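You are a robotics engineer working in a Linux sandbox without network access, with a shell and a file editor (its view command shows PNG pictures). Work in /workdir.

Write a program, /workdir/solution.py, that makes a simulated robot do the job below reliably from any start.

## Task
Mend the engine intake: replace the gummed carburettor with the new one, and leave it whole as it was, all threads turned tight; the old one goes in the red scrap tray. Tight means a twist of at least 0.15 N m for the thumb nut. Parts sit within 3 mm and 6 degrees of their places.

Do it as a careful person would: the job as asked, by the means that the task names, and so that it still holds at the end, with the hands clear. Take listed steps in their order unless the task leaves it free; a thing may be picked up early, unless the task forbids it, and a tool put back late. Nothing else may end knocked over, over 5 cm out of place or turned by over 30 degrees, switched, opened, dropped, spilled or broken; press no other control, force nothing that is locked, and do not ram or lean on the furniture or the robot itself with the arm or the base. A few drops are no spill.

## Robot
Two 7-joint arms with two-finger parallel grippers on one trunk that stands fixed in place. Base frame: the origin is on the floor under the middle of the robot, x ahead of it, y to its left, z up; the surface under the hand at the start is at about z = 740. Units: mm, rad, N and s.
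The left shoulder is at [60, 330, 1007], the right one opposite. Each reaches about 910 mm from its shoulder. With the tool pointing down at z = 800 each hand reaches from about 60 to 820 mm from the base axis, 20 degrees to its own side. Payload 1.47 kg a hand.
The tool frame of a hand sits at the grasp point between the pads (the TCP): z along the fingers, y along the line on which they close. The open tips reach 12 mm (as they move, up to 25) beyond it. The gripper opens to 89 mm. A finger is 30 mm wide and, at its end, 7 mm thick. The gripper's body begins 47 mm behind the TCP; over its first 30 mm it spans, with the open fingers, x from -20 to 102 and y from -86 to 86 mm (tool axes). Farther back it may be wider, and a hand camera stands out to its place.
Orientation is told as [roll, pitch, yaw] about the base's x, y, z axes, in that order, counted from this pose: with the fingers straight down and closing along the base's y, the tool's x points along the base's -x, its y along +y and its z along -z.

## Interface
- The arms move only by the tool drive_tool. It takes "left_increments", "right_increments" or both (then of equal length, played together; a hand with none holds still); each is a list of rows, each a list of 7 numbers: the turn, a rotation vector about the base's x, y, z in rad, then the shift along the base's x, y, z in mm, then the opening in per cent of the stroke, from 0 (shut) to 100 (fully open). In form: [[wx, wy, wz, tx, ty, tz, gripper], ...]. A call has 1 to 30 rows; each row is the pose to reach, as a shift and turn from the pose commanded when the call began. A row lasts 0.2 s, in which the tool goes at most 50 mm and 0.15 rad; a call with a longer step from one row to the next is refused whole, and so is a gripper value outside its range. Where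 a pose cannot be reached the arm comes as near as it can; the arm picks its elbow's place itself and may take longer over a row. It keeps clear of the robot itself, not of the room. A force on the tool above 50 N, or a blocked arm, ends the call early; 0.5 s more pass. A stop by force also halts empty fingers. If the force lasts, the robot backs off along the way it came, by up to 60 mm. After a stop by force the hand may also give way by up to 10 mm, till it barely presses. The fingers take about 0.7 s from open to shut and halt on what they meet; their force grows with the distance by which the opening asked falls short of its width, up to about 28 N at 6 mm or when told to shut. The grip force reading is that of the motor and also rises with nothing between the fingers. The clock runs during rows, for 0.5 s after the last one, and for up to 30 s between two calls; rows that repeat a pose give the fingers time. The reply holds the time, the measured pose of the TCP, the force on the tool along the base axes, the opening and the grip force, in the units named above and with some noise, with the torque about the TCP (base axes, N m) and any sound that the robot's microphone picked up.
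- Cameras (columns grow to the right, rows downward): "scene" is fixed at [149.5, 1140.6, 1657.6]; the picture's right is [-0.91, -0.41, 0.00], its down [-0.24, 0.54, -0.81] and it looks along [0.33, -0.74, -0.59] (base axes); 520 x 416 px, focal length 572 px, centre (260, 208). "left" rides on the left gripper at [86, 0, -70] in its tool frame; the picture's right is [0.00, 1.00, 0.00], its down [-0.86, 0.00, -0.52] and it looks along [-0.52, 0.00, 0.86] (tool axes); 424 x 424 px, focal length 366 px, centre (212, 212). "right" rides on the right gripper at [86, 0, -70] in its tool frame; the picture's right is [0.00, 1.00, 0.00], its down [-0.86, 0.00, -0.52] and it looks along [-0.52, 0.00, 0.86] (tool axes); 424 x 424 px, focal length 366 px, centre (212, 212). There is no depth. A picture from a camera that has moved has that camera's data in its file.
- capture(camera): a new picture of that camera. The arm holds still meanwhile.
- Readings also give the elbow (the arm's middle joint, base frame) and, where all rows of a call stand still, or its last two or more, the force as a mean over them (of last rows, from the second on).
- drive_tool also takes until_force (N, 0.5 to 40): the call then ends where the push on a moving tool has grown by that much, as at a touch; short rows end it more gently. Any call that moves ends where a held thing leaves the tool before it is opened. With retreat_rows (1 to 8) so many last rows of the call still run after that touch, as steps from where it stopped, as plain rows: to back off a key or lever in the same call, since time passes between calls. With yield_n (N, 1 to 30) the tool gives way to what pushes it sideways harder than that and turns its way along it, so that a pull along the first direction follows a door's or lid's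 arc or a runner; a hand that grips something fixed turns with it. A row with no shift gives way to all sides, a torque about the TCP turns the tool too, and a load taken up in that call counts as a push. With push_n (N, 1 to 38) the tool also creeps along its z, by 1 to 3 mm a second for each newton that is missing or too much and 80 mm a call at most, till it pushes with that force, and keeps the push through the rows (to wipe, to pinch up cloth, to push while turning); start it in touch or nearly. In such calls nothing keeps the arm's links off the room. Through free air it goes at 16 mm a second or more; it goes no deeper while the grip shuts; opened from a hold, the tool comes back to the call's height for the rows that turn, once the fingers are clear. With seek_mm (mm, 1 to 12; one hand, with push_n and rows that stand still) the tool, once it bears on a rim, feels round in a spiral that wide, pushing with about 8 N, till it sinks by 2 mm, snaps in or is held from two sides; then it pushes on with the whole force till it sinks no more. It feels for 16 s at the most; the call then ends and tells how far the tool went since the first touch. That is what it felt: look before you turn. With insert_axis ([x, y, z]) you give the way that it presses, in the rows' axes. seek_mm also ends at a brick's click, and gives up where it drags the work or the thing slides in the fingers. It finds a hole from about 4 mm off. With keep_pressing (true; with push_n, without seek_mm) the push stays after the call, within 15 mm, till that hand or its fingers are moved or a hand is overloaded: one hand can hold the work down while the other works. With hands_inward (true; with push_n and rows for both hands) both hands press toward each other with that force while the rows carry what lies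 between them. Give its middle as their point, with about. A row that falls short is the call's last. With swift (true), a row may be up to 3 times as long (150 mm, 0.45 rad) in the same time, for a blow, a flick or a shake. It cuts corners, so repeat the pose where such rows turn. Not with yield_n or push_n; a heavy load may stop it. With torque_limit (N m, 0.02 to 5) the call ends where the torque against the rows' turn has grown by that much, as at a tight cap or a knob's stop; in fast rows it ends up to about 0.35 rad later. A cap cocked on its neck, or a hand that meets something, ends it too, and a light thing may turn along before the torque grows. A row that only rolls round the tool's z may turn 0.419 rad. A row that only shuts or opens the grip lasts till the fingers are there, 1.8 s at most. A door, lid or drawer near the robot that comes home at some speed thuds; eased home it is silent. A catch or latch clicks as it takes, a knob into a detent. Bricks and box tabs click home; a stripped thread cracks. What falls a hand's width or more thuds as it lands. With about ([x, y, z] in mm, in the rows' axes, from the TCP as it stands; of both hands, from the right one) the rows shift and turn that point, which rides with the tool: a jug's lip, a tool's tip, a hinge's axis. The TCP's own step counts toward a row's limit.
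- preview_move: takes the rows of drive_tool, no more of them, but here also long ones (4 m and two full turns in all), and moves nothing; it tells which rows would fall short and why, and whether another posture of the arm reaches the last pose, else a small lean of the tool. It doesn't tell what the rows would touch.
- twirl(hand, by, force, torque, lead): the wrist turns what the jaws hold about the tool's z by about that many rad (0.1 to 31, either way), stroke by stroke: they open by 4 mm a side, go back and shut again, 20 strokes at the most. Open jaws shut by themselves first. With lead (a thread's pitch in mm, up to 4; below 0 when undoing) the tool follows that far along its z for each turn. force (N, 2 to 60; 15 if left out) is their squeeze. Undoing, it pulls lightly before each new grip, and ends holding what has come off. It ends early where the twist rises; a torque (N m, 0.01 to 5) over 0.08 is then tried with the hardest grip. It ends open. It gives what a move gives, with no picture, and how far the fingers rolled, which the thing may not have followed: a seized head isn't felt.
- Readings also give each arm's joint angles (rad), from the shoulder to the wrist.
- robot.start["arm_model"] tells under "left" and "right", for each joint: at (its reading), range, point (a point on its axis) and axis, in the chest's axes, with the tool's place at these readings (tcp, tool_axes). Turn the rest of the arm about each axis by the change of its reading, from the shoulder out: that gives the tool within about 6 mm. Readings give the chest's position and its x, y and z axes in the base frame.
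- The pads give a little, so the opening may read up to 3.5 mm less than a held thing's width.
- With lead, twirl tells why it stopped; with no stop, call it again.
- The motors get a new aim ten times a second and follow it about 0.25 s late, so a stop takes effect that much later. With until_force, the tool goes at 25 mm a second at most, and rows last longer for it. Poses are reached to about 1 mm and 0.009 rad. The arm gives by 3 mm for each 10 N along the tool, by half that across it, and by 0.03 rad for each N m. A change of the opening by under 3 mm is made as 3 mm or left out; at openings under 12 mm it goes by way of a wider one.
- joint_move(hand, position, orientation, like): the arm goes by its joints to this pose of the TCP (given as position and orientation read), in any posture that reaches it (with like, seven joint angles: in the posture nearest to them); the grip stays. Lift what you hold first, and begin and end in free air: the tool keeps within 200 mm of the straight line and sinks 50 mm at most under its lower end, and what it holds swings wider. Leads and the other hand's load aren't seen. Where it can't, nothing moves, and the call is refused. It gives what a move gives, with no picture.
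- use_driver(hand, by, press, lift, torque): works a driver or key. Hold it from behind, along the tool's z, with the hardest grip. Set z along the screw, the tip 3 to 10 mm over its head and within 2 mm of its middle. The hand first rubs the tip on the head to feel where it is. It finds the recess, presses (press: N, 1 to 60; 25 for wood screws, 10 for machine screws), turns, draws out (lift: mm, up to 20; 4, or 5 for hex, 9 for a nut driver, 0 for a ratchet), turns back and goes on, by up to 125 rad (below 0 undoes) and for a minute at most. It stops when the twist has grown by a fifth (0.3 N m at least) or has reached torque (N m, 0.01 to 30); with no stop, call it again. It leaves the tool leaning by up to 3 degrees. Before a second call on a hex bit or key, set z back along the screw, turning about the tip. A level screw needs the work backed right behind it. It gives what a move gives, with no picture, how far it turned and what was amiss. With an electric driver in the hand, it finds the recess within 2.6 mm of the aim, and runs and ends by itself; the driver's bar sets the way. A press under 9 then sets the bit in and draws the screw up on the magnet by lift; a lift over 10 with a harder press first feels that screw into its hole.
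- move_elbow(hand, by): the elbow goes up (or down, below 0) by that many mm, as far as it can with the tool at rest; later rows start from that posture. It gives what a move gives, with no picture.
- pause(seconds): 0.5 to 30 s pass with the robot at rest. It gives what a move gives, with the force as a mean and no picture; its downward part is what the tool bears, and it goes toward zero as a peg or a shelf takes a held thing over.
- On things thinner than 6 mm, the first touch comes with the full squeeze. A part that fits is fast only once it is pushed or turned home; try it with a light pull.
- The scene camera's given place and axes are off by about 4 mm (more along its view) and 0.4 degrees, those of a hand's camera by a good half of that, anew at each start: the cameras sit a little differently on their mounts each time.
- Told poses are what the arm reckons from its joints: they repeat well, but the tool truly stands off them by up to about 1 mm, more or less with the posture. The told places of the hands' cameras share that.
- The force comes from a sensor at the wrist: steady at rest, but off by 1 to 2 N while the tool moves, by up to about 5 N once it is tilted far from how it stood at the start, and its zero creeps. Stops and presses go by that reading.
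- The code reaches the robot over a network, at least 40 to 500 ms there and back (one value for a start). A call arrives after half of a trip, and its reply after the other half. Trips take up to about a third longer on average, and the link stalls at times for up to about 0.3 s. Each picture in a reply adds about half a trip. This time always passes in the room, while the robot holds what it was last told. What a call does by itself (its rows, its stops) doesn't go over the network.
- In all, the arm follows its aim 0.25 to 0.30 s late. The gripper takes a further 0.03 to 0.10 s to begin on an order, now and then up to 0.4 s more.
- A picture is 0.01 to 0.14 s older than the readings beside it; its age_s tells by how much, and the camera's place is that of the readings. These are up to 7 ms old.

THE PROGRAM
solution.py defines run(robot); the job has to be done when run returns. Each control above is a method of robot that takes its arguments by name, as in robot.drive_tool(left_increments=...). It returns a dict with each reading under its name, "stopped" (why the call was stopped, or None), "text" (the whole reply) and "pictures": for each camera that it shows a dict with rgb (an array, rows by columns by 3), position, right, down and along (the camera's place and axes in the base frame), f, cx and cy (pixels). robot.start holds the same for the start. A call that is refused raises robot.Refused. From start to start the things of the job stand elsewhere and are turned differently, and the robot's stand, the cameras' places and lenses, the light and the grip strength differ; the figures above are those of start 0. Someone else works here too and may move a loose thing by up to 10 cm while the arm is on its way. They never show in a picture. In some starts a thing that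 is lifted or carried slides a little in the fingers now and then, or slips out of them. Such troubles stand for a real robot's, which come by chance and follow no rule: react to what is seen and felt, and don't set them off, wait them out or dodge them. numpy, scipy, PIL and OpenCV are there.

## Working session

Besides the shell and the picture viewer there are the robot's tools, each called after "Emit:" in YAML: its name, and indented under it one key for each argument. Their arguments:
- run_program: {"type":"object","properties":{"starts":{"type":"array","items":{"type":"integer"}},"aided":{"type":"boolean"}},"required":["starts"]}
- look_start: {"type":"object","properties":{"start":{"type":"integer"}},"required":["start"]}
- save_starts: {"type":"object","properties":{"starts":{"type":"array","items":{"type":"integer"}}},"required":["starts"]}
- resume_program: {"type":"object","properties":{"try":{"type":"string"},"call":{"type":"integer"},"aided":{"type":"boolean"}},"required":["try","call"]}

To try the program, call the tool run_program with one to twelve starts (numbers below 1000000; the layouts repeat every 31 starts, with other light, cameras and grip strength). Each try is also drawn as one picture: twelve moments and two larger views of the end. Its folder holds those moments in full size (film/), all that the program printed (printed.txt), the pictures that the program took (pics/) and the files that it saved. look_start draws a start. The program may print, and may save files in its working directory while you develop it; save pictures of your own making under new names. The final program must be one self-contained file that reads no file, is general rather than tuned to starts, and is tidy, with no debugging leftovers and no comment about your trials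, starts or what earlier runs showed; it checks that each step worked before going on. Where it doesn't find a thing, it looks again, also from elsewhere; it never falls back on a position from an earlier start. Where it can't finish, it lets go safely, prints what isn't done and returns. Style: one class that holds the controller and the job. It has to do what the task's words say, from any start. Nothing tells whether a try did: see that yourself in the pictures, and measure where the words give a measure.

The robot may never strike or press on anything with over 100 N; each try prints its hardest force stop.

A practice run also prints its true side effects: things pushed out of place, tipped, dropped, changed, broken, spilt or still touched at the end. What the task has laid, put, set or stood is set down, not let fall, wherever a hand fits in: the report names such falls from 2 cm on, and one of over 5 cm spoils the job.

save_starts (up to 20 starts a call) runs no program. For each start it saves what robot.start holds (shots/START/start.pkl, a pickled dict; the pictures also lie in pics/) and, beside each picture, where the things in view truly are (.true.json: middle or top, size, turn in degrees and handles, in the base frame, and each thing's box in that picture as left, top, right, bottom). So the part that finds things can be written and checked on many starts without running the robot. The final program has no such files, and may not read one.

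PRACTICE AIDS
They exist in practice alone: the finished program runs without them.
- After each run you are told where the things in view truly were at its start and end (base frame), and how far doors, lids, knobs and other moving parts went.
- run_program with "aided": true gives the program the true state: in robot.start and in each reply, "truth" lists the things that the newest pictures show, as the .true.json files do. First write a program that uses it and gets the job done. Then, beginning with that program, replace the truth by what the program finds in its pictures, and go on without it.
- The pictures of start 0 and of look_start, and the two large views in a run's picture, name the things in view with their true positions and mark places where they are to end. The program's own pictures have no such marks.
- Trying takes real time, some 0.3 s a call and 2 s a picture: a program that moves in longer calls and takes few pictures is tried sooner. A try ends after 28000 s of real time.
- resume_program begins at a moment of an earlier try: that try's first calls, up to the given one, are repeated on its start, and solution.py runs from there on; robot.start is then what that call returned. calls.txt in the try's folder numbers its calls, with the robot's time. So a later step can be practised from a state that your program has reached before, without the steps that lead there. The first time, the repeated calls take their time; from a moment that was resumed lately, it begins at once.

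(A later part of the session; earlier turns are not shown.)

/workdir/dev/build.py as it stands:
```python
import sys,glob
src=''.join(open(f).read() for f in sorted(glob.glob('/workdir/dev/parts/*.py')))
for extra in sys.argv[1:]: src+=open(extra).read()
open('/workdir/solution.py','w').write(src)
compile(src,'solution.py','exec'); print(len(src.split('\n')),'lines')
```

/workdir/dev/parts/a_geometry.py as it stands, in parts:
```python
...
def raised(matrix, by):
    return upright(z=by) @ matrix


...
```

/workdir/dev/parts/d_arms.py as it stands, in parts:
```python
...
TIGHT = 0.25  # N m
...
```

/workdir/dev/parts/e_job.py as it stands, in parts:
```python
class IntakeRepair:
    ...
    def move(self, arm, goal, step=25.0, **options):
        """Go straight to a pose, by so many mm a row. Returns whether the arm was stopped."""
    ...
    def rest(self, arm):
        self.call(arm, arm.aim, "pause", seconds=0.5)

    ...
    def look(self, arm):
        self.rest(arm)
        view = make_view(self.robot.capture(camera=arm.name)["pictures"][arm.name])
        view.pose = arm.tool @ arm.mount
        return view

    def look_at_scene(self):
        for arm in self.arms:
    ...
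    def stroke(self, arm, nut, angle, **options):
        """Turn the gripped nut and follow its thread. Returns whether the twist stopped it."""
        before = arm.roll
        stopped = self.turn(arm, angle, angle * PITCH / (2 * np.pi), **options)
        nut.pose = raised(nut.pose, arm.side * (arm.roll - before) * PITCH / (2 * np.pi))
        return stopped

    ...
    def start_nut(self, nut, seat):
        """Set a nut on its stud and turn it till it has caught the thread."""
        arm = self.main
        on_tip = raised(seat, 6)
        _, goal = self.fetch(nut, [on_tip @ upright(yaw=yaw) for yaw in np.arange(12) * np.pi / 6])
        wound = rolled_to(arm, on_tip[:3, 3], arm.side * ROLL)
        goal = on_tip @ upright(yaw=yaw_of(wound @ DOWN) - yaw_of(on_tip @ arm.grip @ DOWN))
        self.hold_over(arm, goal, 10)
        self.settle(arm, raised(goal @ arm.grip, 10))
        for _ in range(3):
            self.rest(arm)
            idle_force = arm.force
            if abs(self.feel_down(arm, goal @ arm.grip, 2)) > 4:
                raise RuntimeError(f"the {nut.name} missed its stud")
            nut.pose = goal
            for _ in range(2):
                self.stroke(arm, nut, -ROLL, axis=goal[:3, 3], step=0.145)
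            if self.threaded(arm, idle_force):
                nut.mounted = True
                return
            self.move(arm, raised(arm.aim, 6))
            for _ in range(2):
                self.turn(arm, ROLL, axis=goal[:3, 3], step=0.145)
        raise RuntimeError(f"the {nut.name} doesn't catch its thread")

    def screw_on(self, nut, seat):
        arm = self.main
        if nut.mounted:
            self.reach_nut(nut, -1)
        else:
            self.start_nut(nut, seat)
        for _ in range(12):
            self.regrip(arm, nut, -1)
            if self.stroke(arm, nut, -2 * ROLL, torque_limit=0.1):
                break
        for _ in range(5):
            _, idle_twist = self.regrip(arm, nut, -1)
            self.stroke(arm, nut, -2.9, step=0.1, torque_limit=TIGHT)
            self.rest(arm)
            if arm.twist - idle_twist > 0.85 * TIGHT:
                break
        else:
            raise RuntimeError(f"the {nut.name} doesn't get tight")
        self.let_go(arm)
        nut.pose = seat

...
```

Emit:
run_program:
  starts: [0,1,2,4]
  aided: true

```text
start 0: the program ran to its end; ended at 154 s after 102 calls; force stops 0; side effects: none; picture: runs/014_start0/film.png
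truly, at the start (base frame, mm): heat insulator middle [620.0, 130.0, 809.0], turned -90.0 degrees; new carburettor middle [550.0, 299.0, 765.0], turned -73.0 degrees; filter base middle [620.0, 130.0, 874.0], turned -90.0 degrees; air cleaner cover middle [620.0, 130.0, 891.0], turned -90.0 degrees; thumb nut middle [620.0, 157.0, 919.0], turned -90.0 degrees; thumb nut middle [620.0, 103.0, 919.0], turned -90.0 degrees; gummed carburettor middle [611.0, 130.0, 841.0], turned -90.0 degrees; red scrap tray top [651.0, 446.0, 744.0], turned -87.0 degrees
truly, at the end (base frame, mm): heat insulator middle [620.0, 130.0, 809.0], turned -90.0 degrees; new carburettor middle [550.0, 299.0, 765.0], turned -73.0 degrees; filter base middle [620.0, 130.0, 874.0], turned -90.0 degrees; air cleaner cover middle [620.0, 130.0, 891.0], turned -90.0 degrees; thumb nut middle [620.0, 157.0, 919.0], turned -90.0 degrees; thumb nut middle [620.0, 103.0, 919.0], turned -90.0 degrees; gummed carburettor middle [611.0, 130.0, 841.0], turned -90.0 degrees; red scrap tray top [651.0, 446.0, 744.0], turned -87.0 degrees; scrap tray middle [651.0, 446.0, 757.0], turned -87.0 degrees; leaflet middle [946.0, -158.0, 873.0], turned -99.0 degrees
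Trouble: the fingers didn't feel the intake.
Trouble: the fingers didn't feel the intake.
Trouble: the fingers didn't feel the intake.
Trouble: the fingers didn't feel the intake.
ough) - NUT_TOP
          ~~~~~~~~~~~~~~^^^^^^^^^^^^
  File "solution.py", line 1067, in f
    try: r=fn(self,*a,**k)
           ~~^^^^^^^^^^^^^
  File "solution.py", line 941, in touch_nut
    raise RuntimeError("the fingers didn't feel the intake")
RuntimeError: the fingers didn't feel the intake

t=154 engine None

start 1: the program ran to its end; ended at 172 s after 102 calls; force stops 0; side effects: ci nut is still touched; picture: runs/014_start1/film.png
truly, at the start (base frame, mm): heat insulator middle [670.0, -220.0, 809.0], turned -90.0 degrees; new carburettor middle [745.0, -101.0, 765.0], turned -60.0 degrees; filter base middle [670.0, -220.0, 874.0], turned -90.0 degrees; air cleaner cover middle [670.0, -220.0, 891.0], turned -90.0 degrees; thumb nut middle [670.0, -193.0, 919.0], turned -90.0 degrees; thumb nut middle [670.0, -247.0, 919.0], turned -90.0 degrees; gummed carburettor middle [661.0, -220.0, 841.0], turned -90.0 degrees; red scrap tray top [642.0, 172.0, 744.0], turned -95.0 degrees
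truly, at the end (base frame, mm): heat insulator middle [670.0, -220.0, 809.0], turned -90.0 degrees; new carburettor middle [745.0, -101.0, 765.0], turned -60.0 degrees; filter base middle [670.0, -220.0, 874.0], turned -90.0 degrees; air cleaner cover middle [670.0, -220.0, 891.0], turned -90.0 degrees; thumb nut middle [670.0, -193.0, 919.0], turned -90.0 degrees; thumb nut middle [670.0, -247.0, 919.0], turned -90.0 degrees; gummed carburettor middle [661.0, -220.0, 841.0], turned -90.0 degrees; red scrap tray top [642.0, 172.0, 744.0], turned -95.0 degrees; leaflet middle [979.0, -492.0, 873.0], turned -94.0 degrees
Trouble: the fingers didn't feel the intake.
Trouble: the fingers didn't feel the intake.
Trouble: the fingers didn't feel the intake.
Trouble: the fingers didn't feel the intake.
ough) - NUT_TOP
          ~~~~~~~~~~~~~~^^^^^^^^^^^^
  File "solution.py", line 1067, in f
    try: r=fn(self,*a,**k)
           ~~^^^^^^^^^^^^^
  File "solution.py", line 941, in touch_nut
    raise RuntimeError("the fingers didn't feel the intake")
RuntimeError: the fingers didn't feel the intake

t=172 engine None

start 2: the program ran to its end; ended at 150 s after 102 calls; force stops 0; side effects: none; picture: runs/014_start2/film.png
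truly, at the start (base frame, mm): heat insulator middle [570.0, -120.0, 809.0], turned -90.0 degrees; new carburettor middle [446.0, -95.0, 765.0], turned 172.0 degrees; filter base middle [570.0, -120.0, 874.0], turned -90.0 degrees; air cleaner cover middle [570.0, -120.0, 891.0], turned -90.0 degrees; thumb nut middle [570.0, -93.0, 919.0], turned -90.0 degrees; thumb nut middle [570.0, -147.0, 919.0], turned -90.0 degrees; gummed carburettor middle [561.0, -120.0, 841.0], turned -90.0 degrees; red scrap tray top [687.0, 135.0, 744.0], turned -88.0 degrees
truly, at the end (base frame, mm): heat insulator middle [570.0, -120.0, 809.0], turned -90.0 degrees; new carburettor middle [446.0, -95.0, 765.0], turned 172.0 degrees; filter base middle [570.0, -120.0, 874.0], turned -90.0 degrees; air cleaner cover middle [570.0, -120.0, 891.0], turned -90.0 degrees; thumb nut middle [570.0, -93.0, 919.0], turned -90.0 degrees; thumb nut middle [570.0, -147.0, 919.0], turned -90.0 degrees; gummed carburettor middle [561.0, -120.0, 841.0], turned -90.0 degrees; red scrap tray top [687.0, 135.0, 744.0], turned -88.0 degrees; leaflet middle [824.0, -296.0, 873.0], turned -77.0 degrees; scrap tray middle [687.0, 135.0, 757.0], turned -88.0 degrees
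Trouble: the fingers didn't feel the intake.
Trouble: the fingers didn't feel the intake.
Trouble: the fingers didn't feel the intake.
Trouble: the fingers didn't feel the intake.
ough) - NUT_TOP
          ~~~~~~~~~~~~~~^^^^^^^^^^^^
  File "solution.py", line 1067, in f
    try: r=fn(self,*a,**k)
           ~~^^^^^^^^^^^^^
  File "solution.py", line 941, in touch_nut
    raise RuntimeError("the fingers didn't feel the intake")
RuntimeError: the fingers didn't feel the intake

t=150 engine None

start 4: the program ran to its end; ended at 158 s after 102 calls; force stops 0; side effects: none; picture: runs/014_start4/film.png
truly, at the start (base frame, mm): heat insulator middle [670.0, -120.0, 809.0], turned -90.0 degrees; new carburettor middle [715.0, 77.0, 765.0], turned 137.0 degrees; filter base middle [670.0, -120.0, 874.0], turned -90.0 degrees; air cleaner cover middle [670.0, -120.0, 891.0], turned -90.0 degrees; thumb nut middle [670.0, -93.0, 919.0], turned -90.0 degrees; thumb nut middle [670.0, -147.0, 919.0], turned -90.0 degrees; gummed carburettor middle [661.0, -120.0, 841.0], turned -90.0 degrees; red scrap tray top [723.0, 243.0, 744.0], turned -58.0 degrees
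truly, at the end (base frame, mm): heat insulator middle [670.0, -120.0, 809.0], turned -90.0 degrees; new carburettor middle [715.0, 77.0, 765.0], turned 137.0 degrees; filter base middle [670.0, -120.0, 874.0], turned -90.0 degrees; air cleaner cover middle [670.0, -120.0, 891.0], turned -90.0 degrees; thumb nut middle [670.0, -93.0, 919.0], turned -90.0 degrees; thumb nut middle [670.0, -147.0, 919.0], turned -90.0 degrees; gummed carburettor middle [661.0, -120.0, 841.0], turned -90.0 degrees; red scrap tray top [723.0, 243.0, 744.0], turned -58.0 degrees; leaflet middle [916.0, -407.0, 873.0], turned -90.0 degrees; scrap tray middle [723.0, 243.0, 757.0], turned -58.0 degrees
Trouble: the fingers didn't feel the intake.
Trouble: the fingers didn't feel the intake.
Trouble: the fingers didn't feel the intake.
Trouble: the fingers didn't feel the intake.
ough) - NUT_TOP
          ~~~~~~~~~~~~~~^^^^^^^^^^^^
  File "solution.py", line 1067, in f
    try: r=fn(self,*a,**k)
           ~~^^^^^^^^^^^^^
  File "solution.py", line 941, in touch_nut
    raise RuntimeError("the fingers didn't feel the intake")
RuntimeError: the fingers didn't feel the intake

t=158 engine None
```

```bash
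cd /workdir; head -52 runs/014_start0/log.txt | cut -c1-260; grep -h -A2 "until_force" runs/014_start1/log.txt | head -8 | cut -c1-300
```

```text
   0.0 #0 > find_engine
   0.0 #0  > look_at_scene
   2.9 #1   . joint l 0  [250.2, 479.6, 1129.7] [-0.002, 0.0, 1.203] F [0.1, 0.1, -0.2] T 0.01 w 88.9 q -0.023 -2.585 
   5.1 #2   . joint r 0  [249.6, -480.1, 1129.6] [0.002, -0.002, -1.201] F [0.0, 0.0, 0.2] T 0.0 w 88.9 q -0.023 -2.59 
   5.1 #3   capture scene 1
   5.1 #3      TRUE heat insulator [620.0, 130.0, 809.0] -90.0 0
   5.1 #3      TRUE new carburettor [550.0, 299.0, 765.0] -73.0 0
   5.1 #3      TRUE filter base [620.0, 130.0, 874.0] -90.0 0
   5.1 #3      TRUE air cleaner cover [620.0, 130.0, 891.0] -90.0 0
   5.1 #3      TRUE thumb nut [620.0, 157.0, 919.0] -90.0 0
   5.1 #3      TRUE thumb nut [620.0, 103.0, 919.0] -90.0 0
   5.1 #3      TRUE gummed carburettor [611.0, 130.0, 841.0] -90.0 0
   5.1 #3      TRUE red scrap tray [651.0, 446.0, 744.0] -87.0 None
   5.1 #3  < look_at_scene view
   5.1 #3   ~ find_standing (625.4 135.9 910.6 y90.2 t0.0) 0.75 1.4s
   5.1 #3  > measure_engine (625.4 135.9 910.6 y90.2 t0.0)
   9.6 #4   . joint l 0  [625.0, 136.2, 1040.5] [0.002, -0.002, 1.241] F [0.1, 0.2, 0.0] T 0.01 w 88.9 q 0.016 -1.566 
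  10.7 #5   . pause l 0  [625.0, 136.2, 1040.6] [0.002, -0.002, 1.241] F [0.0, 0.2, -0.1] T 0.01 w 88.9 q 0.016 -1.566 
  10.7 #6   capture left 2
  10.7 #6      TRUE scrap tray [651.0, 446.0, 757.0] -87.0 0
  10.7 #6    ~ find_standing (618.4 133.8 907.3 y90.3 t0.0) 0.72 0.2s
  12.9 #7   . drive l 2  [619.1, 133.7, 1000.9] [0.002, -0.002, 1.241] F [0.1, -0.1, -0.3] T 0.0 w 88.9 q 0.021 -1.557 
  14.1 #8   . pause l 0  [619.1, 133.7, 1000.8] [0.002, -0.002, 1.241] F [0.2, -0.3, -0.1] T 0.0 w 88.9 q 0.021 -1.557 
  14.1 #9   capture left 3
  15.4 #10   . drive l 2  [618.9, 133.7, 1040.0] [0.002, -0.002, 1.241] F [0.0, 0.1, -0.4] T -0.01 w 88.9 q 0.026 -1.557 
  18.0 #11   . joint l 0  [618.9, 134.1, 1040.2] [-0.002, -0.002, 2.805] F [-0.1, -0.1, 0.0] T 0.0 w 88.9 q -0.002 0.0 
  19.0 #12   . drive l 2  [619.4, 134.2, 997.6] [-0.002, -0.003, 2.803] F [0.1, -0.2, 0.0] T 0.0 w 88.9 q 0.0 -0.002 
  20.1 #13   . pause l 0  [619.3, 134.2, 997.7] [-0.002, -0.002, 2.803] F [0.0, -0.2, 0.1] T 0.01 w 88.9 q 0.0 -0.002 
  20.1 #14   capture left 4
  21.3 #15   . drive l 2  [618.8, 134.0, 1039.3] [-0.002, -0.002, 2.803] F [-0.1, 0.0, -0.2] T 0.01 w 88.9 q 0.002 -0.002 
  23.9 #16   . joint l 0  [619.0, 134.0, 1039.8] [0.0, 0.002, -1.904] F [-0.1, -0.2, -0.2] T 0.0 w 88.9 q -0.03 1.567 
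  24.9 #17   . drive l 2  [618.3, 133.8, 997.4] [0.0, 0.002, -1.906] F [-0.2, 0.3, 0.2] T 0.0 w 88.9 q -0.03 1.567 
  26.0 #18   . pause l 0  [618.2, 133.9, 997.2] [0.0, 0.002, -1.906] F [0.1, 0.1, -0.1] T 0.0 w 88.9 q -0.03 1.567 
  26.0 #19   capture left 5
  26.0 #19   > touch_nut left (618.4 133.8 907.3 y90.3 t0.0)
  27.7 #20    . drive l 1  [618.2, 133.9, 997.2] [0.0, 0.002, -1.906] F [0.0, -0.1, -0.2] T 0.0 w 0.0 q -0.03 1.567 
  29.5 #21    . drive l 2  [618.5, 107.1, 974.8] [-0.002, 0.0, -1.948] F [-0.2, 0.0, -0.1] T 0.01 w 0.0 q -0.012 1.571 
  30.6 #22    . pause l 0  [618.6, 107.1, 974.8] [-0.002, 0.0, -1.948] F [0.0, -0.1, -0.1] T 0.01 w 0.0 q -0.012 1.571 
  35.7 #23    . drive l 30 {'until_force': 3} [618.2, 106.8, 952.0] [-0.002, 0.0, -1.948] F [-0.2, 0.1, 0.6] T 0.01 w 0.0 q -0.012 1.571 ["stopped in row 23 (left hand): the force on the tool changed by as much as was asked; the commanded pose now lies on the 
  36.8 #24    . pause l 0  [618.3, 106.7, 952.0] [-0.002, 0.0, -1.948] F [-0.1, 0.0, 0.2] T 0.01 w 0.0 q -0.012 1.571 
  36.8 #24    !! touch_nut the fingers didn't feel the intake
  36.8 #24   !! measure_engine the fingers didn't feel the intake
  36.8 #24  !! find_engine the fingers didn't feel the intake
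  36.8 #24 > recover
  36.8 #24  > let_go left
  38.3 #25   . drive l 1  [618.3, 106.8, 952.2] [-0.002, 0.0, -1.948] F [0.0, -0.1, 0.0] T 0.01 w 88.9 q -0.012 1.571 
  39.5 #26   . drive l 3  [618.1, 106.9, 1020.8] [-0.002, 0.0, -1.946] F [0.0, -0.1, -0.5] T 0.0 w 88.9 q -0.014 1.573 
  39.5 #26 > find_engine
  39.5 #26  > look_at_scene
  40.4 #27   . drive l 1  [618.2, 107.3, 1039.4] [-0.002, 0.0, -1.946] F [0.1, -0.1, -0.4] T 0.0 w 88.9 q -0.014 1.573 
  45.8 #28   . joint l 0  [249.9, 479.6, 1130.3] [-0.004, 0.003, 1.197] F [0.2, 0.0, -0.2] T 0.01 w 88.9 q -0.028 -2.588 
  45.8 #29   capture scene 6
  39.1 #23    . drive r 30 {'until_force': 3} [669.8, -245.0, 953.1] [0.004, 0.0, 1.712] F [0.1, 0.1, 0.6] T 0.01 w 0.0 q -0.063 1.548 ["stopped in row 25 (right hand): the force on the tool changed by as much as was asked; the commanded pose now lies on the row's line, as far along as the tool got"
  40.4 #24    . pause r 0  [669.9, -245.0, 953.1] [0.004, 0.0, 1.712] F [0.2, -0.1, 0.2] T 0.01 w 0.0 q -0.063 1.548 
  40.4 #24    !! touch_nut the fingers didn't feel the intake
--
  83.8 #49    . drive r 30 {'until_force': 3} [669.8, -245.1, 953.1] [0.0, 0.0, 1.709] F [-0.1, 0.0, 0.7] T 0.02 w 0.0 q -0.031 1.562 ["stopped in row 26 (right hand): the force on the tool changed by as much as was asked; the commanded pose now lies on the row's line, as far along as the tool got"]
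  85.0 #50    . pause r 0  [669.8, -245.1, 953.1] [0.0, 0.0, 1.709] F [0.1, 0.1, 0.3] T 0.01 w 0.0 q -0.031 1.562 
  85.0 #50    !! touch_nut the fingers didn't feel the intake
--
```

```bash
cd /workdir; grep -h -o "\[\"stopped.*" runs/014_start1/log.txt | sort | uniq -c | head -3; grep -h "torque" runs/01[012]_start0/printed.txt | cut -c1-330 | head -5
python3 - <<'E'
f='dev/parts/e_job.py'; s=open(f).read()
s=s.replace('''        self.rest(arm)
        idle_force = arm.force
        self.move(arm, raised(tool, -20), step=1.2, until_force=3)
        self.rest(arm)
        if arm.force < idle_force + 1:
''','''        if not self.move(arm, raised(tool, -20), step=1.2, until_force=3):
''')
s=s.replace('''            nut.pose = goal
            for _ in range(2):
''','''            nut.pose = goal
            self.move(arm, raised(arm.aim, -1.5))
            for _ in range(2):
''')
s=s.replace('''            self.stroke(arm, nut, -2.9, step=0.1, torque_limit=TIGHT)
            self.rest(arm)
''','''            self.stroke(arm, nut, -2.9, step=0.1, torque_limit=TIGHT)
            self.stroke(arm, nut, -0.09, step=0.03)
''')
open(f,'w').write(s)
E
python3 dev/build.py dev/hook.py
```

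```text
      2 ["stopped in row 25 (right hand): the force on the tool changed by as much as was asked; the commanded pose now lies on the row's line, as far along as the tool got"]
      2 ["stopped in row 26 (right hand): the force on the tool changed by as much as was asked; the commanded pose now lies on the row's line, as far along as the tool got"]
     >> ['stopped in row 20 (left hand): the torque grew by the amount asked; the commanded pose is now the measured one']
     >> ['stopped in row 12 (left hand): the torque grew by the amount asked; the commanded pose is now the measured one']
     >> ['stopped in row 2 (left hand): the torque grew by the amount asked; the commanded pose is now the measured one']
1086 lines
```

Emit:
run_program:
  starts: [0,1,2,4]
  aided: true

```text
start 0: the program ran to its end; ended at 482 s after 296 calls; force stops 0; side effects: none; picture: runs/015_start0/film.png
truly, at the start (base frame, mm): heat insulator middle [620.0, 130.0, 809.0], turned -90.0 degrees; new carburettor middle [550.0, 299.0, 765.0], turned -73.0 degrees; filter base middle [620.0, 130.0, 874.0], turned -90.0 degrees; air cleaner cover middle [620.0, 130.0, 891.0], turned -90.0 degrees; thumb nut middle [620.0, 157.0, 919.0], turned -90.0 degrees; thumb nut middle [620.0, 103.0, 919.0], turned -90.0 degrees; gummed carburettor middle [611.0, 130.0, 841.0], turned -90.0 degrees; red scrap tray top [651.0, 446.0, 744.0], turned -87.0 degrees
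truly, at the end (base frame, mm): heat insulator middle [620.0, 130.0, 809.0], turned -90.0 degrees; new carburettor middle [611.0, 130.0, 841.0], turned -90.0 degrees; filter base middle [621.0, 130.0, 874.0], turned -89.0 degrees; air cleaner cover middle [621.0, 130.0, 891.0], turned -90.0 degrees; thumb nut middle [449.0, 160.0, 749.0], turned -116.0 degrees; thumb nut middle [480.0, 41.0, 749.0], turned -180.0 degrees; gummed carburettor middle [652.0, 447.0, 769.0], turned -88.0 degrees; red scrap tray top [651.0, 446.0, 744.0], turned -87.0 degrees
Trouble: no hand can take the first thumb nut where it has to go.
Trouble: no hand can take the first thumb nut where it has to go.
Trouble: no hand can take the first thumb nut where it has to go.
Trouble: no hand can take the first thumb nut where it has to go.
~~~~~^^^^^^^^^^^^^
  File "solution.py", line 1064, in f
    try: r=fn(self,*a,**k)
           ~~^^^^^^^^^^^^^
  File "solution.py", line 687, in plan
    raise RuntimeError(f"no hand can take the {part.name} where it has to go")
RuntimeError: no hand can take the first thumb nut where it has to go

t=482 engine (619.8 130.2 909.8 y89.9 t0.0)

start 1: the program ran to its end; ended at 396 s after 231 calls; force stops 0; side effects: none; picture: runs/015_start1/film.png
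truly, at the start (base frame, mm): heat insulator middle [670.0, -220.0, 809.0], turned -90.0 degrees; new carburettor middle [745.0, -101.0, 765.0], turned -60.0 degrees; filter base middle [670.0, -220.0, 874.0], turned -90.0 degrees; air cleaner cover middle [670.0, -220.0, 891.0], turned -90.0 degrees; thumb nut middle [670.0, -193.0, 919.0], turned -90.0 degrees; thumb nut middle [670.0, -247.0, 919.0], turned -90.0 degrees; gummed carburettor middle [661.0, -220.0, 841.0], turned -90.0 degrees; red scrap tray top [642.0, 172.0, 744.0], turned -95.0 degrees
truly, at the end (base frame, mm): heat insulator middle [670.0, -220.0, 809.0], turned -90.0 degrees; new carburettor middle [745.0, -101.0, 765.0], turned -60.0 degrees; filter base middle [670.0, -220.0, 874.0], turned -90.0 degrees; paper element middle [670.0, -219.0, 889.0], turned -90.0 degrees; foam sleeve middle [671.0, -219.0, 887.0], turned -90.0 degrees; air cleaner cover middle [630.0, -421.0, 759.0], turned -180.0 degrees; thumb nut middle [529.0, -72.0, 749.0], turned -133.0 degrees; thumb nut middle [479.0, -221.0, 749.0], turned -156.0 degrees; gummed carburettor middle [661.0, -220.0, 841.0], turned -90.0 degrees; red scrap tray top [642.0, 172.0, 744.0], turned -95.0 degrees
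Trouble: the gummed carburettor doesn't show on the engine.
Trouble: the gummed carburettor doesn't show on the engine.
Trouble: the gummed carburettor doesn't show on the engine.
Trouble: the gummed carburettor doesn't show on the engine.
return step(*arguments)
  File "solution.py", line 1064, in f
    try: r=fn(self,*a,**k)
           ~~^^^^^^^^^^^^^
  File "solution.py", line 966, in find_old
    raise RuntimeError("the gummed carburettor doesn't show on the engine")
RuntimeError: the gummed carburettor doesn't show on the engine

t=396 engine (669.5 -219.0 910.6 y90.0 t0.0)

start 2: the program ran to its end; ended at 384 s after 246 calls; force stops 0; side effects: none; picture: runs/015_start2/film.png
truly, at the start (base frame, mm): heat insulator middle [570.0, -120.0, 809.0], turned -90.0 degrees; new carburettor middle [446.0, -95.0, 765.0], turned 172.0 degrees; filter base middle [570.0, -120.0, 874.0], turned -90.0 degrees; air cleaner cover middle [570.0, -120.0, 891.0], turned -90.0 degrees; thumb nut middle [570.0, -93.0, 919.0], turned -90.0 degrees; thumb nut middle [570.0, -147.0, 919.0], turned -90.0 degrees; gummed carburettor middle [561.0, -120.0, 841.0], turned -90.0 degrees; red scrap tray top [687.0, 135.0, 744.0], turned -88.0 degrees
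truly, at the end (base frame, mm): heat insulator middle [570.0, -120.0, 809.0], turned -90.0 degrees; new carburettor middle [446.0, -95.0, 765.0], turned 172.0 degrees; filter base middle [490.0, 91.0, 748.0], turned -151.0 degrees; air cleaner cover middle [490.0, 91.0, 765.0], turned -150.0 degrees; thumb nut middle [398.0, -249.0, 749.0], turned -163.0 degrees; gummed carburettor middle [693.0, 136.0, 769.0], turned 92.0 degrees; red scrap tray top [687.0, 135.0, 744.0], turned -88.0 degrees; scrap tray middle [687.0, 135.0, 757.0], turned -88.0 degrees
Trouble: the first thumb nut slipped out of the fingers.
Trouble: no hand can take the new carburettor where it has to go.
Trouble: no hand can take the new carburettor where it has to go.
Trouble: no hand can take the new carburettor where it has to go.
Trouble: no hand can take the new carburettor where it has to go.
~~~~~^^^^^^^^^^^^^
  File "solution.py", line 1064, in f
    try: r=fn(self,*a,**k)
           ~~^^^^^^^^^^^^^
  File "solution.py", line 687, in plan
    raise RuntimeError(f"no hand can take the {part.name} where it has to go")
RuntimeError: no hand can take the new carburettor where it has to go

t=384 engine (569.9 -120.5 909.2 y90.0 t0.0)

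start 4: the program ran to its end; ended at 588 s after 354 calls; force stops 0; side effects: none; picture: runs/015_start4/film.png
truly, at the start (base frame, mm): heat insulator middle [670.0, -120.0, 809.0], turned -90.0 degrees; new carburettor middle [715.0, 77.0, 765.0], turned 137.0 degrees; filter base middle [670.0, -120.0, 874.0], turned -90.0 degrees; air cleaner cover middle [670.0, -120.0, 891.0], turned -90.0 degrees; thumb nut middle [670.0, -93.0, 919.0], turned -90.0 degrees; thumb nut middle [670.0, -147.0, 919.0], turned -90.0 degrees; gummed carburettor middle [661.0, -120.0, 841.0], turned -90.0 degrees; red scrap tray top [723.0, 243.0, 744.0], turned -58.0 degrees
truly, at the end (base frame, mm): heat insulator middle [670.0, -120.0, 809.0], turned -90.0 degrees; new carburettor middle [662.0, -120.0, 841.0], turned -90.0 degrees; filter base middle [671.0, -120.0, 874.0], turned -90.0 degrees; air cleaner cover middle [671.0, -120.0, 891.0], turned -90.0 degrees; thumb nut middle [478.0, -151.0, 749.0], turned -135.0 degrees; thumb nut middle [529.0, -32.0, 749.0], turned -99.0 degrees; gummed carburettor middle [721.0, 251.0, 769.0], turned -57.0 degrees; red scrap tray top [723.0, 243.0, 744.0], turned -58.0 degrees
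Trouble: no hand can take the first thumb nut where it has to go.
Trouble: no hand can take the first thumb nut where it has to go.
Trouble: no hand can take the first thumb nut where it has to go.
Trouble: no hand can take the first thumb nut where it has to go.
~~~~~^^^^^^^^^^^^^
  File "solution.py", line 1064, in f
    try: r=fn(self,*a,**k)
           ~~^^^^^^^^^^^^^
  File "solution.py", line 687, in plan
    raise RuntimeError(f"no hand can take the {part.name} where it has to go")
RuntimeError: no hand can take the first thumb nut where it has to go

t=588 engine (670.2 -120.4 910.1 y89.6 t0.0)
```

```bash
cd /workdir; grep -n -B14 -A12 "slipped out" runs/015_start2/log.txt | head -75 | cut -c1-250; echo; grep -n -A42 "> remove_cleaner" runs/015_start1/log.txt | cut -c1-220
```

```text
136- 118.0 #74   . drive r 14  [570.5, -148.3, 943.6] [0.0, 0.0, 0.766] F [0.1, 0.2, 0.2] T 0.0 w 33.7 q -0.024 2.714 
137- 119.0 #75   . drive r 1  [569.8, -147.6, 943.6] [0.0, 0.0, 0.768] F [-0.1, -0.1, -0.1] T -0.01 w 24.0 q -0.023 2.714 
138- 119.0 #75  < regrip [0.20,0.00]
139- 122.4 #76  . drive r 14  [570.0, -147.1, 944.5] [-0.002, -0.003, 0.192] F [0.2, 0.1, 0.2] T 0.01 w 24.0 q 0.653 -2.843 
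140- 122.4 #76  > threaded right 0.20
141- 123.6 #77   . drive r 3  [569.8, -147.4, 947.6] [-0.001, -0.004, 0.188] F [0.1, 0.2, -0.3] T 0.0 w 24.0 q 0.651 -2.843 
142- 123.6 #77  < threaded False
143- 123.6 #77  > lift right
144- 124.8 #78   . drive r 1 {'until_force': 20} [570.0, -147.6, 964.1] [-0.001, -0.004, 0.188] F [0.0, 0.4, 0.2] T 0.01 w 24.0 q 0.656 -2.852 
145- 124.8 #78  > put_aside right
146- 126.1 #79   . drive r 3  [569.2, -147.7, 1039.1] [-0.001, -0.002, 0.188] F [0.1, 0.4, -0.4] T 0.01 w 24.0 q 0.667 -2.873 
147- 126.1 #79   > set_down right (600.0 -320.0 757.2 y180.0 t0.0)
148- 126.1 #79    > hold_over right (600.0 -320.0 757.2 y180.0 t0.0) 40
149- 130.5 #80     . joint r 0  [600.3, -319.4, 1039.5] [0.0, -0.008, -3.138] F [0.0, 0.3, -0.1] T 0.01 w 0.0 q 0.066 0.026 ['heard: thud, thud', 'stopped (right hand): the held thing left the tool; the commanded pose is now the measured one']
150: 130.5 #80     !! hold_over the first thumb nut slipped out of the fingers
151: 130.5 #80    !! set_down the first thumb nut slipped out of the fingers
152: 130.5 #80   !! put_aside the first thumb nut slipped out of the fingers
153: 130.5 #80  !! remove_nut the first thumb nut slipped out of the fingers
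154- 130.5 #80 > recover
155- 130.5 #80  > let_go right
156- 131.9 #81   . drive r 1  [600.3, -319.5, 1039.5] [0.0, -0.008, -3.138] F [0.0, 0.4, -0.1] T 0.01 w 88.7 q 0.066 0.026 
157- 133.3 #82   . drive r 3  [600.0, -319.5, 1109.4] [0.0, -0.008, -3.138] F [0.2, 0.4, -0.1] T 0.01 w 88.7 q 0.066 0.026 
158- 133.3 #82 > remove_nut first thumb nut
159- 133.3 #82 > remove_nut second thumb nut
160- 133.3 #82  > reach_nut second thumb nut 1
161- 137.2 #83   . joint r 0  [569.5, -93.7, 1039.0] [0.0, 0.002, 0.726] F [0.4, 0.1, 0.3] T 0.0 w 88.7 q -0.03 2.843 
162- 138.4 #84   . drive r 1  [570.1, -93.3, 1039.0] [0.0, 0.002, 0.726] F [0.5, 0.2, 0.1] T 0.0 w 44.0 q -0.03 2.845 
163- 139.7 #85   . drive r 3  [569.6, -93.8, 973.6] [0.0, 0.002, 0.726] F [0.0, 0.1, 0.3] T 0.01 w 44.0 q -0.031 2.843 
164- 141.7 #86   . drive r 2 {'until_force': 5} [569.7, -93.8, 938.4] [0.0, 0.002, 0.726] F [0.4, 0.3, 0.2] T 0.01 w 44.0 q -0.031 2.841 
165- 141.7 #86  > regrip right second thumb nut 1

297: 280.1 #160 > remove_cleaner
298- 280.1 #160  > take air cleaner None
299- 280.1 #160   > plan air cleaner None
300- 280.1 #160   < plan [right,(0.0 0.0 -22.7 y180.0 t0.0),(630.0 -420.0 784.6 y0.0 t0.0)]
301- 282.6 #161   . drive r 6  [528.0, -71.1, 1039.3] [0.004, -0.003, -2.693] F [0.3, 0.4, -0.2] T 0.01 w 43.5 q 0.049 0.066 
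302- 285.2 #162   . joint r 0  [669.6, -219.0, 1040.1] [0.002, 0.002, -1.573] F [0.1, -0.1, 0.3] T 0.0 w 43.5 q 0.028 -1.382 
303- 286.6 #163   . drive r 1  [669.6, -219.0, 1040.1] [0.004, 0.0, -1.574] F [0.1, 0.0, 0.4] T 0.0 w 79.6 q 0.028 -1.381 
304- 287.8 #164   . pause r 0  [669.5, -218.9, 1040.1] [0.004, 0.0, -1.574] F [0.2, 0.0, 0.3] T 0.0 w 79.6 q 0.028 -1.381 
305- 287.8 #165   capture right 12
306- 287.8 #165   > sight air cleaner view (669.5 -219.0 910.6 y90.0 t0.0) 20
307- 287.8 #165     ~ find_standing (669.4 -219.3 910.6 y90.4 t0.0) 0.79 0.1s
308- 287.8 #165   < sight True (669.4 -219.3 910.6 y90.4 t0.0)
309- 287.8 #165   > close_in right air cleaner (0.0 0.0 -22.7 y180.0 t0.0) (669.5 -219.0 910.6 y90.0 t0.0)
310- 290.1 #166    . drive r 4  [669.3, -219.3, 955.9] [-0.002, 0.0, -1.566] F [0.4, 0.4, 0.5] T 0.01 w 79.6 q 0.035 -1.386 
311- 291.3 #167    . pause r 0  [669.2, -219.3, 955.8] [-0.002, 0.0, -1.566] F [0.4, 0.3, 0.4] T 0.01 w 79.6 q 0.035 -1.386 
312- 291.3 #168    capture right 13
313- 291.3 #168    > sight air cleaner view (669.4 -219.3 910.6 y90.4 t0.0) 10
314- 291.3 #168      ~ find_standing (669.5 -218.9 910.2 y89.8 t0.0) 0.78 0.1s
315- 291.3 #168    < sight True (669.5 -218.9 910.6 y89.8 t0.0)
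316- 292.8 #169    . drive r 1  [669.2, -219.2, 955.8] [-0.002, 0.0, -1.574] F [0.3, 0.1, 0.5] T 0.01 w 79.6 q 0.033 -1.377 
317- 296.3 #170    . drive r 3 {'until_force': 5} [669.2, -219.6, 888.0] [-0.002, 0.0, -1.574] F [0.4, 0.3, 0.3] T 0.01 w 79.6 q 0.037 -1.375 
318- 296.3 #170    > settle right (669.5 -218.9 887.9 y-90.2 t0.0)
319- 297.3 #171     . drive r 1  [669.7, -218.7, 887.8] [-0.002, 0.0, -1.574] F [0.5, 0.2, 0.2] T 0.0 w 79.6 q 0.037 -1.374 
320- 299.2 #172    . drive r 1  [669.7, -218.8, 888.0] [-0.002, 0.0, -1.574] F [0.3, 0.3, 0.1] T 0.01 w 59.3 q 0.037 -1.374 
321- 300.5 #173    . pause r 0  [669.7, -218.8, 888.0] [-0.002, 0.0, -1.574] F [0.3, 0.4, 0.1] T 0.0 w 59.3 q 0.037 -1.374 
322- 300.5 #173    > lift right
323- 303.9 #174     . drive r 3 {'until_force': 20} [669.5, -218.6, 954.8] [-0.002, 0.0, -1.574] F [0.4, 0.1, -0.1] T 0.0 w 59.3 q 0.044 -1.374 
324- 303.9 #174   < close_in True
325- 303.9 #174  < take [right,(630.0 -420.0 784.6 y0.0 t0.0)]
326- 303.9 #174  > set_down right (630.0 -420.0 784.6 y0.0 t0.0)
327- 303.9 #174   > hold_over right (630.0 -420.0 784.6 y0.0 t0.0) 40
328- 306.1 #175    . drive r 3  [669.6, -218.2, 1039.8] [-0.002, 0.0, -1.574] F [0.1, 0.3, 0.3] T 0.0 w 59.3 q 0.051 -1.374 
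329- 309.2 #176    . joint r 0  [629.8, -420.0, 1040.1] [-0.002, 0.002, -3.138] F [0.3, 0.1, -0.3] T 0.0 w 59.3 q -0.002 -0.161 
330- 310.5 #177    . pause r 0  [629.8, -420.0, 1040.1] [-0.002, 0.002, -3.138] F [0.3, 0.2, -0.3] T 0.01 w 59.3 q -0.002 -0.161 
331- 310.5 #178    capture right 14
332- 310.5 #178       TRUE air cleaner cover [630.0, -421.0, 1040.0] -180.0 0
333- 310.5 #178    > check_grip right view
334- 310.5 #178      ~ find_held (629.1 -420.3 1059.3 y0.4 t0.1) 0.64 0.4s
335- 310.5 #178    < check_grip grip (0.7 0.4 -19.2 y179.8 t0.3) part (629.1 -420.3 1059.3 y0.4 t0.1)
336- 314.0 #179    . drive r 9  [630.4, -418.9, 825.0] [-0.002, 0.0, 3.136] F [-0.1, 0.0, -0.5] T 0.0 w 59.3 q -0.005 -0.154 
337- 315.3 #180    . pause r 0  [630.5, -419.0, 825.2] [-0.002, 0.0, 3.136] F [0.0, 0.2, -0.5] T 0.0 w 59.3 q -0.005 -0.154 
338- 315.3 #181    capture right 15
339- 315.3 #181       TRUE air cleaner cover [630.0, -420.0, 825.0] 180.0 0
```

View /workdir/runs/015_start2/film.png

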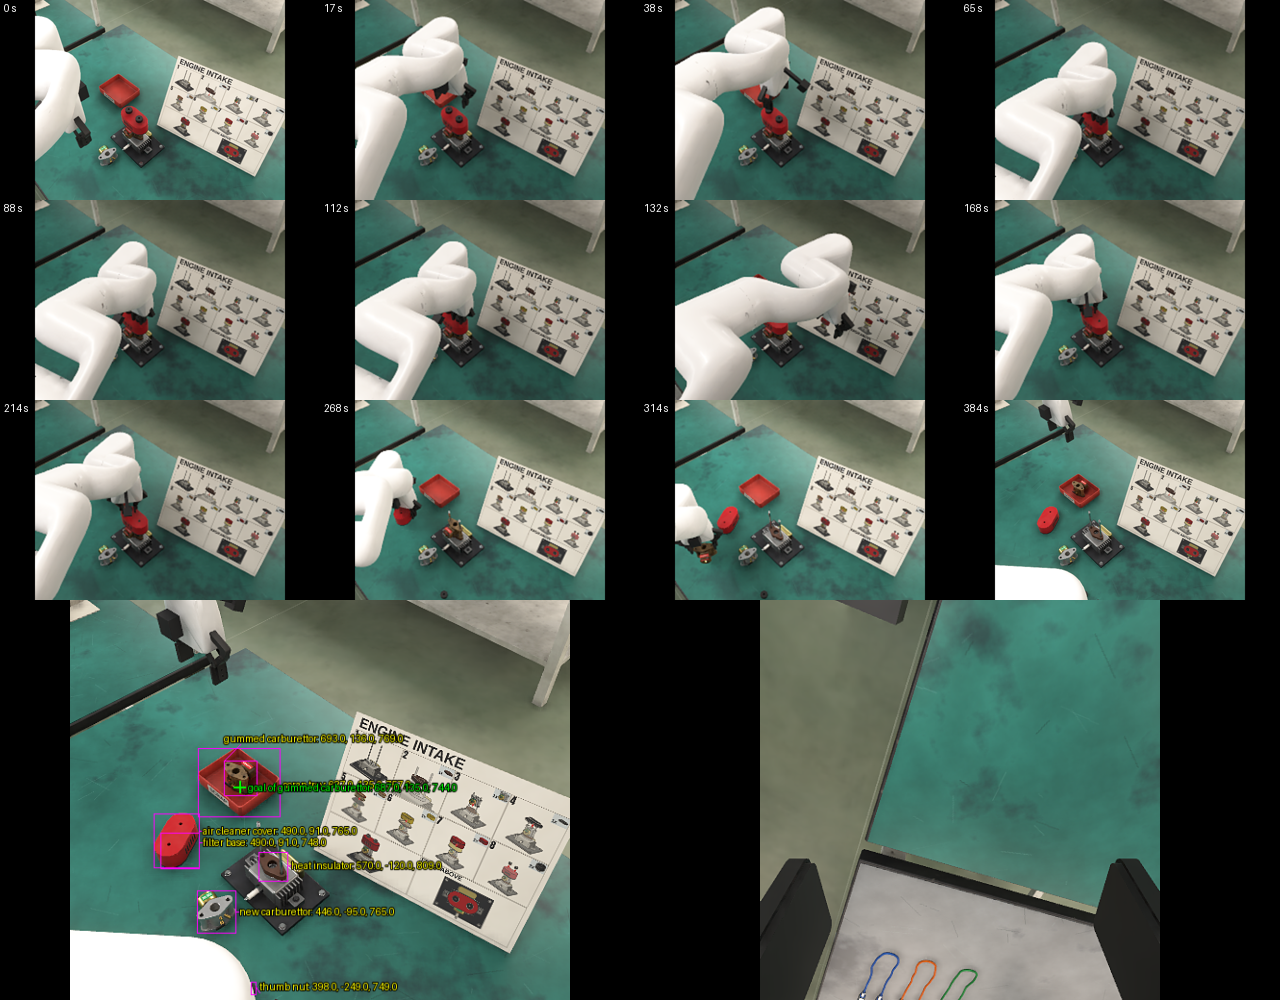

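```bash
cd /workdir; for s in 0 1 2 4; do echo == $s; grep -E "> (set_down|mount|put_aside|scrap)|< check_grip|heard|!!" runs/015_start$s/log.txt | cut -c1-150 | sed 's/  */ /g; s/part (.*//' | head -44; done
```

```text
== 0
 129.1 #78 > put_aside left
 130.3 #79 > set_down left (480.0 40.0 757.8 y120.0 t0.0)
 135.9 #82 < check_grip grip (1.6 -0.1 9.0 y1.5 t0.3) 
 139.6 #85 < check_grip grip (1.6 -0.2 9.0 y1.8 t0.4) 
 239.6 #146 > put_aside left
 240.8 #147 > set_down left (450.0 160.0 757.8 y180.0 t0.0)
 245.5 #150 < check_grip grip (2.3 0.1 9.0 y4.5 t0.5) 
 249.3 #153 < check_grip grip (1.7 0.2 9.6 y8.2 t0.4) 
 281.6 #176 > set_down left (530.0 -70.0 783.8 y150.0 t0.0)
 286.4 #180 < check_grip grip (-0.0 0.0 -22.7 y0.3 t0.7) 
 290.5 #183 < check_grip grip (-0.1 0.0 -22.7 y0.2 t0.6) 
 304.6 #194 > scrap_old
 325.4 #209 > set_down left (659.4 448.0 793.8 y-87.7 t0.0)
 329.1 #213 < check_grip grip (-0.1 0.6 10.5 y-90.5 t0.2) 
 333.4 #216 < check_grip grip (-0.1 0.4 10.5 y-90.5 t0.3) 
 342.7 #223 > mount new carburettor (619.8 130.2 865.8 y-90.1 t0.0)
 366.6 #241 < check_grip grip (-0.1 -0.4 10.2 y-90.1 t1.0) 
 369.1 #244 < check_grip grip (-0.1 -0.5 10.2 y-89.8 t1.1) 
 385.2 #254 > mount air cleaner (619.8 130.2 909.8 y89.9 t0.0)
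 414.1 #274 < check_grip grip (0.3 -0.1 -22.3 y0.5 t0.3) 
 417.3 #277 < check_grip grip (0.2 -0.1 -22.3 y0.4 t0.1) 
 435.8 #290 !! plan no hand can take the first thumb nut where it has to go
 435.8 #290 !! take no hand can take the first thumb nut where it has to go
 435.8 #290 !! fetch no hand can take the first thumb nut where it has to go
 435.8 #290 !! start_nut no hand can take the first thumb nut where it has to go
 435.8 #290 !! screw_on no hand can take the first thumb nut where it has to go
 451.2 #292 !! plan no hand can take the first thumb nut where it has to go
 451.2 #292 !! take no hand can take the first thumb nut where it has to go
 451.2 #292 !! fetch no hand can take the first thumb nut where it has to go
 451.2 #292 !! start_nut no hand can take the first thumb nut where it has to go
 451.2 #292 !! screw_on no hand can take the first thumb nut where it has to go
 467.2 #294 !! plan no hand can take the first thumb nut where it has to go
 467.2 #294 !! take no hand can take the first thumb nut where it has to go
 467.2 #294 !! fetch no hand can take the first thumb nut where it has to go
 467.2 #294 !! start_nut no hand can take the first thumb nut where it has to go
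 467.2 #294 !! screw_on no hand can take the first thumb nut where it has to go
 482.1 #296 !! plan no hand can take the first thumb nut where it has to go
 482.1 #296 !! take no hand can take the first thumb nut where it has to go
 482.1 #296 !! fetch no hand can take the first thumb nut where it has to go
 482.1 #296 !! start_nut no hand can take the first thumb nut where it has to go
 482.1 #296 !! screw_on no hand can take the first thumb nut where it has to go
== 1
 138.2 #78 > put_aside right
 139.7 #79 > set_down right (480.0 -220.0 758.6 y180.0 t0.0)
 145.3 #82 < check_grip grip (1.9 -0.3 8.9 y-0.6 t0.2) 
 149.5 #85 < check_grip grip (1.7 -0.4 9.2 y-4.1 t0.3) 
 259.1 #146 > put_aside right
 260.5 #147 > set_down right (530.0 -70.0 758.6 y-150.0 t0.0)
 265.9 #150 < check_grip grip (1.9 -0.4 8.8 y-1.2 t0.7) 
 270.2 #153 < check_grip grip (1.6 -0.3 9.0 y-4.3 t0.2) 
 303.9 #174 > set_down right (630.0 -420.0 784.6 y0.0 t0.0)
 310.5 #178 < check_grip grip (0.7 0.4 -19.2 y179.8 t0.3) 
 315.3 #181 < check_grip grip (0.3 0.2 -19.5 y-179.7 t0.2) 
 342.5 #198 !! find_old the gummed carburettor doesn't show on the engine
 360.3 #209 !! find_old the gummed carburettor doesn't show on the engine
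 378.2 #220 !! find_old the gummed carburettor doesn't show on the engine
 396.0 #231 !! find_old the gummed carburettor doesn't show on the engine
== 2
 124.8 #78 > put_aside right
 126.1 #79 > set_down right (600.0 -320.0 757.2 y180.0 t0.0)
 130.5 #80 . joint r 0 [600.3, -319.4, 1039.5] [0.0, -0.008, -3.138] F [0.0, 0.3, -0.1] T 0.01 w 0.0 q 0.066 0.026 ['heard: thud, thud', 'stopped
 130.5 #80 !! hold_over the first thumb nut slipped out of the fingers
 130.5 #80 !! set_down the first thumb nut slipped out of the fingers
 130.5 #80 !! put_aside the first thumb nut slipped out of the fingers
 130.5 #80 !! remove_nut the first thumb nut slipped out of the fingers
 221.3 #135 > put_aside right
 222.5 #136 > set_down right (400.0 -250.0 757.2 y180.0 t0.0)
 227.9 #139 < check_grip grip (2.4 -0.1 7.2 y1.8 t1.8) 
 231.5 #142 < check_grip grip (1.7 -0.1 7.9 y2.8 t0.8) 
 260.3 #162 > set_down right (490.0 90.0 783.2 y30.0 t0.0)
 265.0 #166 < check_grip grip (-0.2 0.2 -22.4 y179.7 t0.1) 
 269.0 #169 < check_grip grip (-0.2 0.2 -22.4 y179.8 t0.2) 
 282.8 #180 > scrap_old
 304.2 #195 > set_down right (340.0 0.0 789.2 y-30.0 t0.0)
 308.7 #199 < check_grip grip (-0.0 -0.9 10.9 y-90.5 t0.7) 
 312.9 #202 < check_grip grip (-0.0 -0.9 10.9 y-90.5 t0.8) 
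 347.0 #226 > set_down left (679.6 136.2 793.2 y92.5 t0.0)
 352.4 #230 < check_grip grip (-1.4 0.6 10.3 y89.9 t0.5) 
 355.9 #233 < check_grip grip (-1.4 0.7 10.3 y89.9 t0.6) 
 365.1 #240 > mount new carburettor (569.9 -120.5 865.2 y-90.0 t0.0)
 365.1 #240 !! plan no hand can take the new carburettor where it has to go
 365.1 #240 !! take no hand can take the new carburettor where it has to go
 365.1 #240 !! fetch no hand can take the new carburettor where it has to go
 365.1 #240 !! mount no hand can take the new carburettor where it has to go
 371.3 #242 > mount new carburettor (569.9 -120.5 865.2 y-90.0 t0.0)
 371.3 #242 !! plan no hand can take the new carburettor where it has to go
 371.3 #242 !! take no hand can take the new carburettor where it has to go
 371.3 #242 !! fetch no hand can take the new carburettor where it has to go
 371.3 #242 !! mount no hand can take the new carburettor where it has to go
 378.1 #244 > mount new carburettor (569.9 -120.5 865.2 y-90.0 t0.0)
 378.1 #244 !! plan no hand can take the new carburettor where it has to go
 378.1 #244 !! take no hand can take the new carburettor where it has to go
 378.1 #244 !! fetch no hand can take the new carburettor where it has to go
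 378.1 #244 !! mount no hand can take the new carburettor where it has to go
 383.9 #246 > mount new carburettor (569.9 -120.5 865.2 y-90.0 t0.0)
 383.9 #246 !! plan no hand can take the new carburettor where it has to go
 383.9 #246 !! take no hand can take the new carburettor where it has to go
 383.9 #246 !! fetch no hand can take the new carburettor where it has to go
 383.9 #246 !! mount no hand can take the new carburettor where it has to go
== 4
 132.2 #78 > put_aside right
 133.6 #79 > set_down right (530.0 -30.0 758.1 y-120.0 t0.0)
 138.3 #82 < check_grip grip (2.3 0.1 8.8 y2.9 t0.5) 
 142.2 #85 < check_grip grip (2.2 0.2 9.0 y5.8 t0.2) 
 244.9 #146 > put_aside right
 246.4 #147 > set_down right (480.0 -150.0 758.1 y-150.0 t0.0)
 251.5 #150 < check_grip grip (2.8 0.0 8.9 y3.4 t0.7) 
 255.3 #153 < check_grip grip (2.4 0.1 9.4 y6.2 t0.7) 
 286.4 #175 > set_down right (650.0 -320.0 784.1 y0.0 t0.0)
 291.1 #179 < check_grip grip (-0.4 0.1 -22.0 y180.0 t0.3) 
 295.4 #182 < check_grip grip (-0.5 0.0 -22.1 y-179.9 t0.4) 
 310.3 #193 > scrap_old
 332.1 #208 > set_down right (490.0 -270.0 790.1 y-90.0 t0.0)
 337.4 #212 < check_grip grip (0.1 1.4 11.4 y-90.0 t0.5) 
 341.3 #215 < check_grip grip (0.2 1.3 11.4 y-90.0 t0.4) 
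 380.9 #239 > set_down left (725.1 254.9 794.1 y-57.0 t0.0)
 385.9 #243 < check_grip grip (1.2 0.3 11.6 y-90.9 t23.0) 
 389.3 #246 < check_grip grip (1.2 0.1 11.4 y-91.1 t23.1) 
 398.9 #253 > mount new carburettor (670.2 -120.4 866.1 y-90.4 t0.0)
 417.9 #266 > set_down left (490.0 -270.0 790.1 y30.0 t0.0)
 423.4 #270 < check_grip grip (-1.1 0.7 11.5 y90.4 t11.8) 
 427.4 #273 < check_grip grip (-1.1 0.7 11.5 y90.4 t11.8) 
 468.1 #298 < check_grip grip (0.0 0.0 10.7 y-90.2 t0.4) 
 470.5 #301 < check_grip grip (0.1 -0.0 10.7 y-90.3 t0.4) 
 485.2 #309 > mount air cleaner (670.2 -120.4 910.1 y89.6 t0.0)
 513.4 #329 < check_grip grip (0.4 0.0 -22.2 y-179.9 t0.2) 
 516.6 #332 < check_grip grip (0.5 0.0 -22.2 y-179.8 t0.2) 
 538.0 #348 !! plan no hand can take the first thumb nut where it has to go
 538.0 #348 !! take no hand can take the first thumb nut where it has to go
 538.0 #348 !! fetch no hand can take the first thumb nut where it has to go
 538.0 #348 !! start_nut no hand can take the first thumb nut where it has to go
 538.0 #348 !! screw_on no hand can take the first thumb nut where it has to go
 557.1 #350 !! plan no hand can take the first thumb nut where it has to go
 557.1 #350 !! take no hand can take the first thumb nut where it has to go
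 557.1 #350 !! fetch no hand can take the first thumb nut where it has to go
 557.1 #350 !! start_nut no hand can take the first thumb nut where it has to go
 557.1 #350 !! screw_on no hand can take the first thumb nut where it has to go
 573.7 #352 !! plan no hand can take the first thumb nut where it has to go
 573.7 #352 !! take no hand can take the first thumb nut where it has to go
 573.7 #352 !! fetch no hand can take the first thumb nut where it has to go
 573.7 #352 !! start_nut no hand can take the first thumb nut where it has to go
 573.7 #352 !! screw_on no hand can take the first thumb nut where it has to go
 588.1 #354 !! plan no hand can take the first thumb nut where it has to go
 588.1 #354 !! take no hand can take the first thumb nut where it has to go
```

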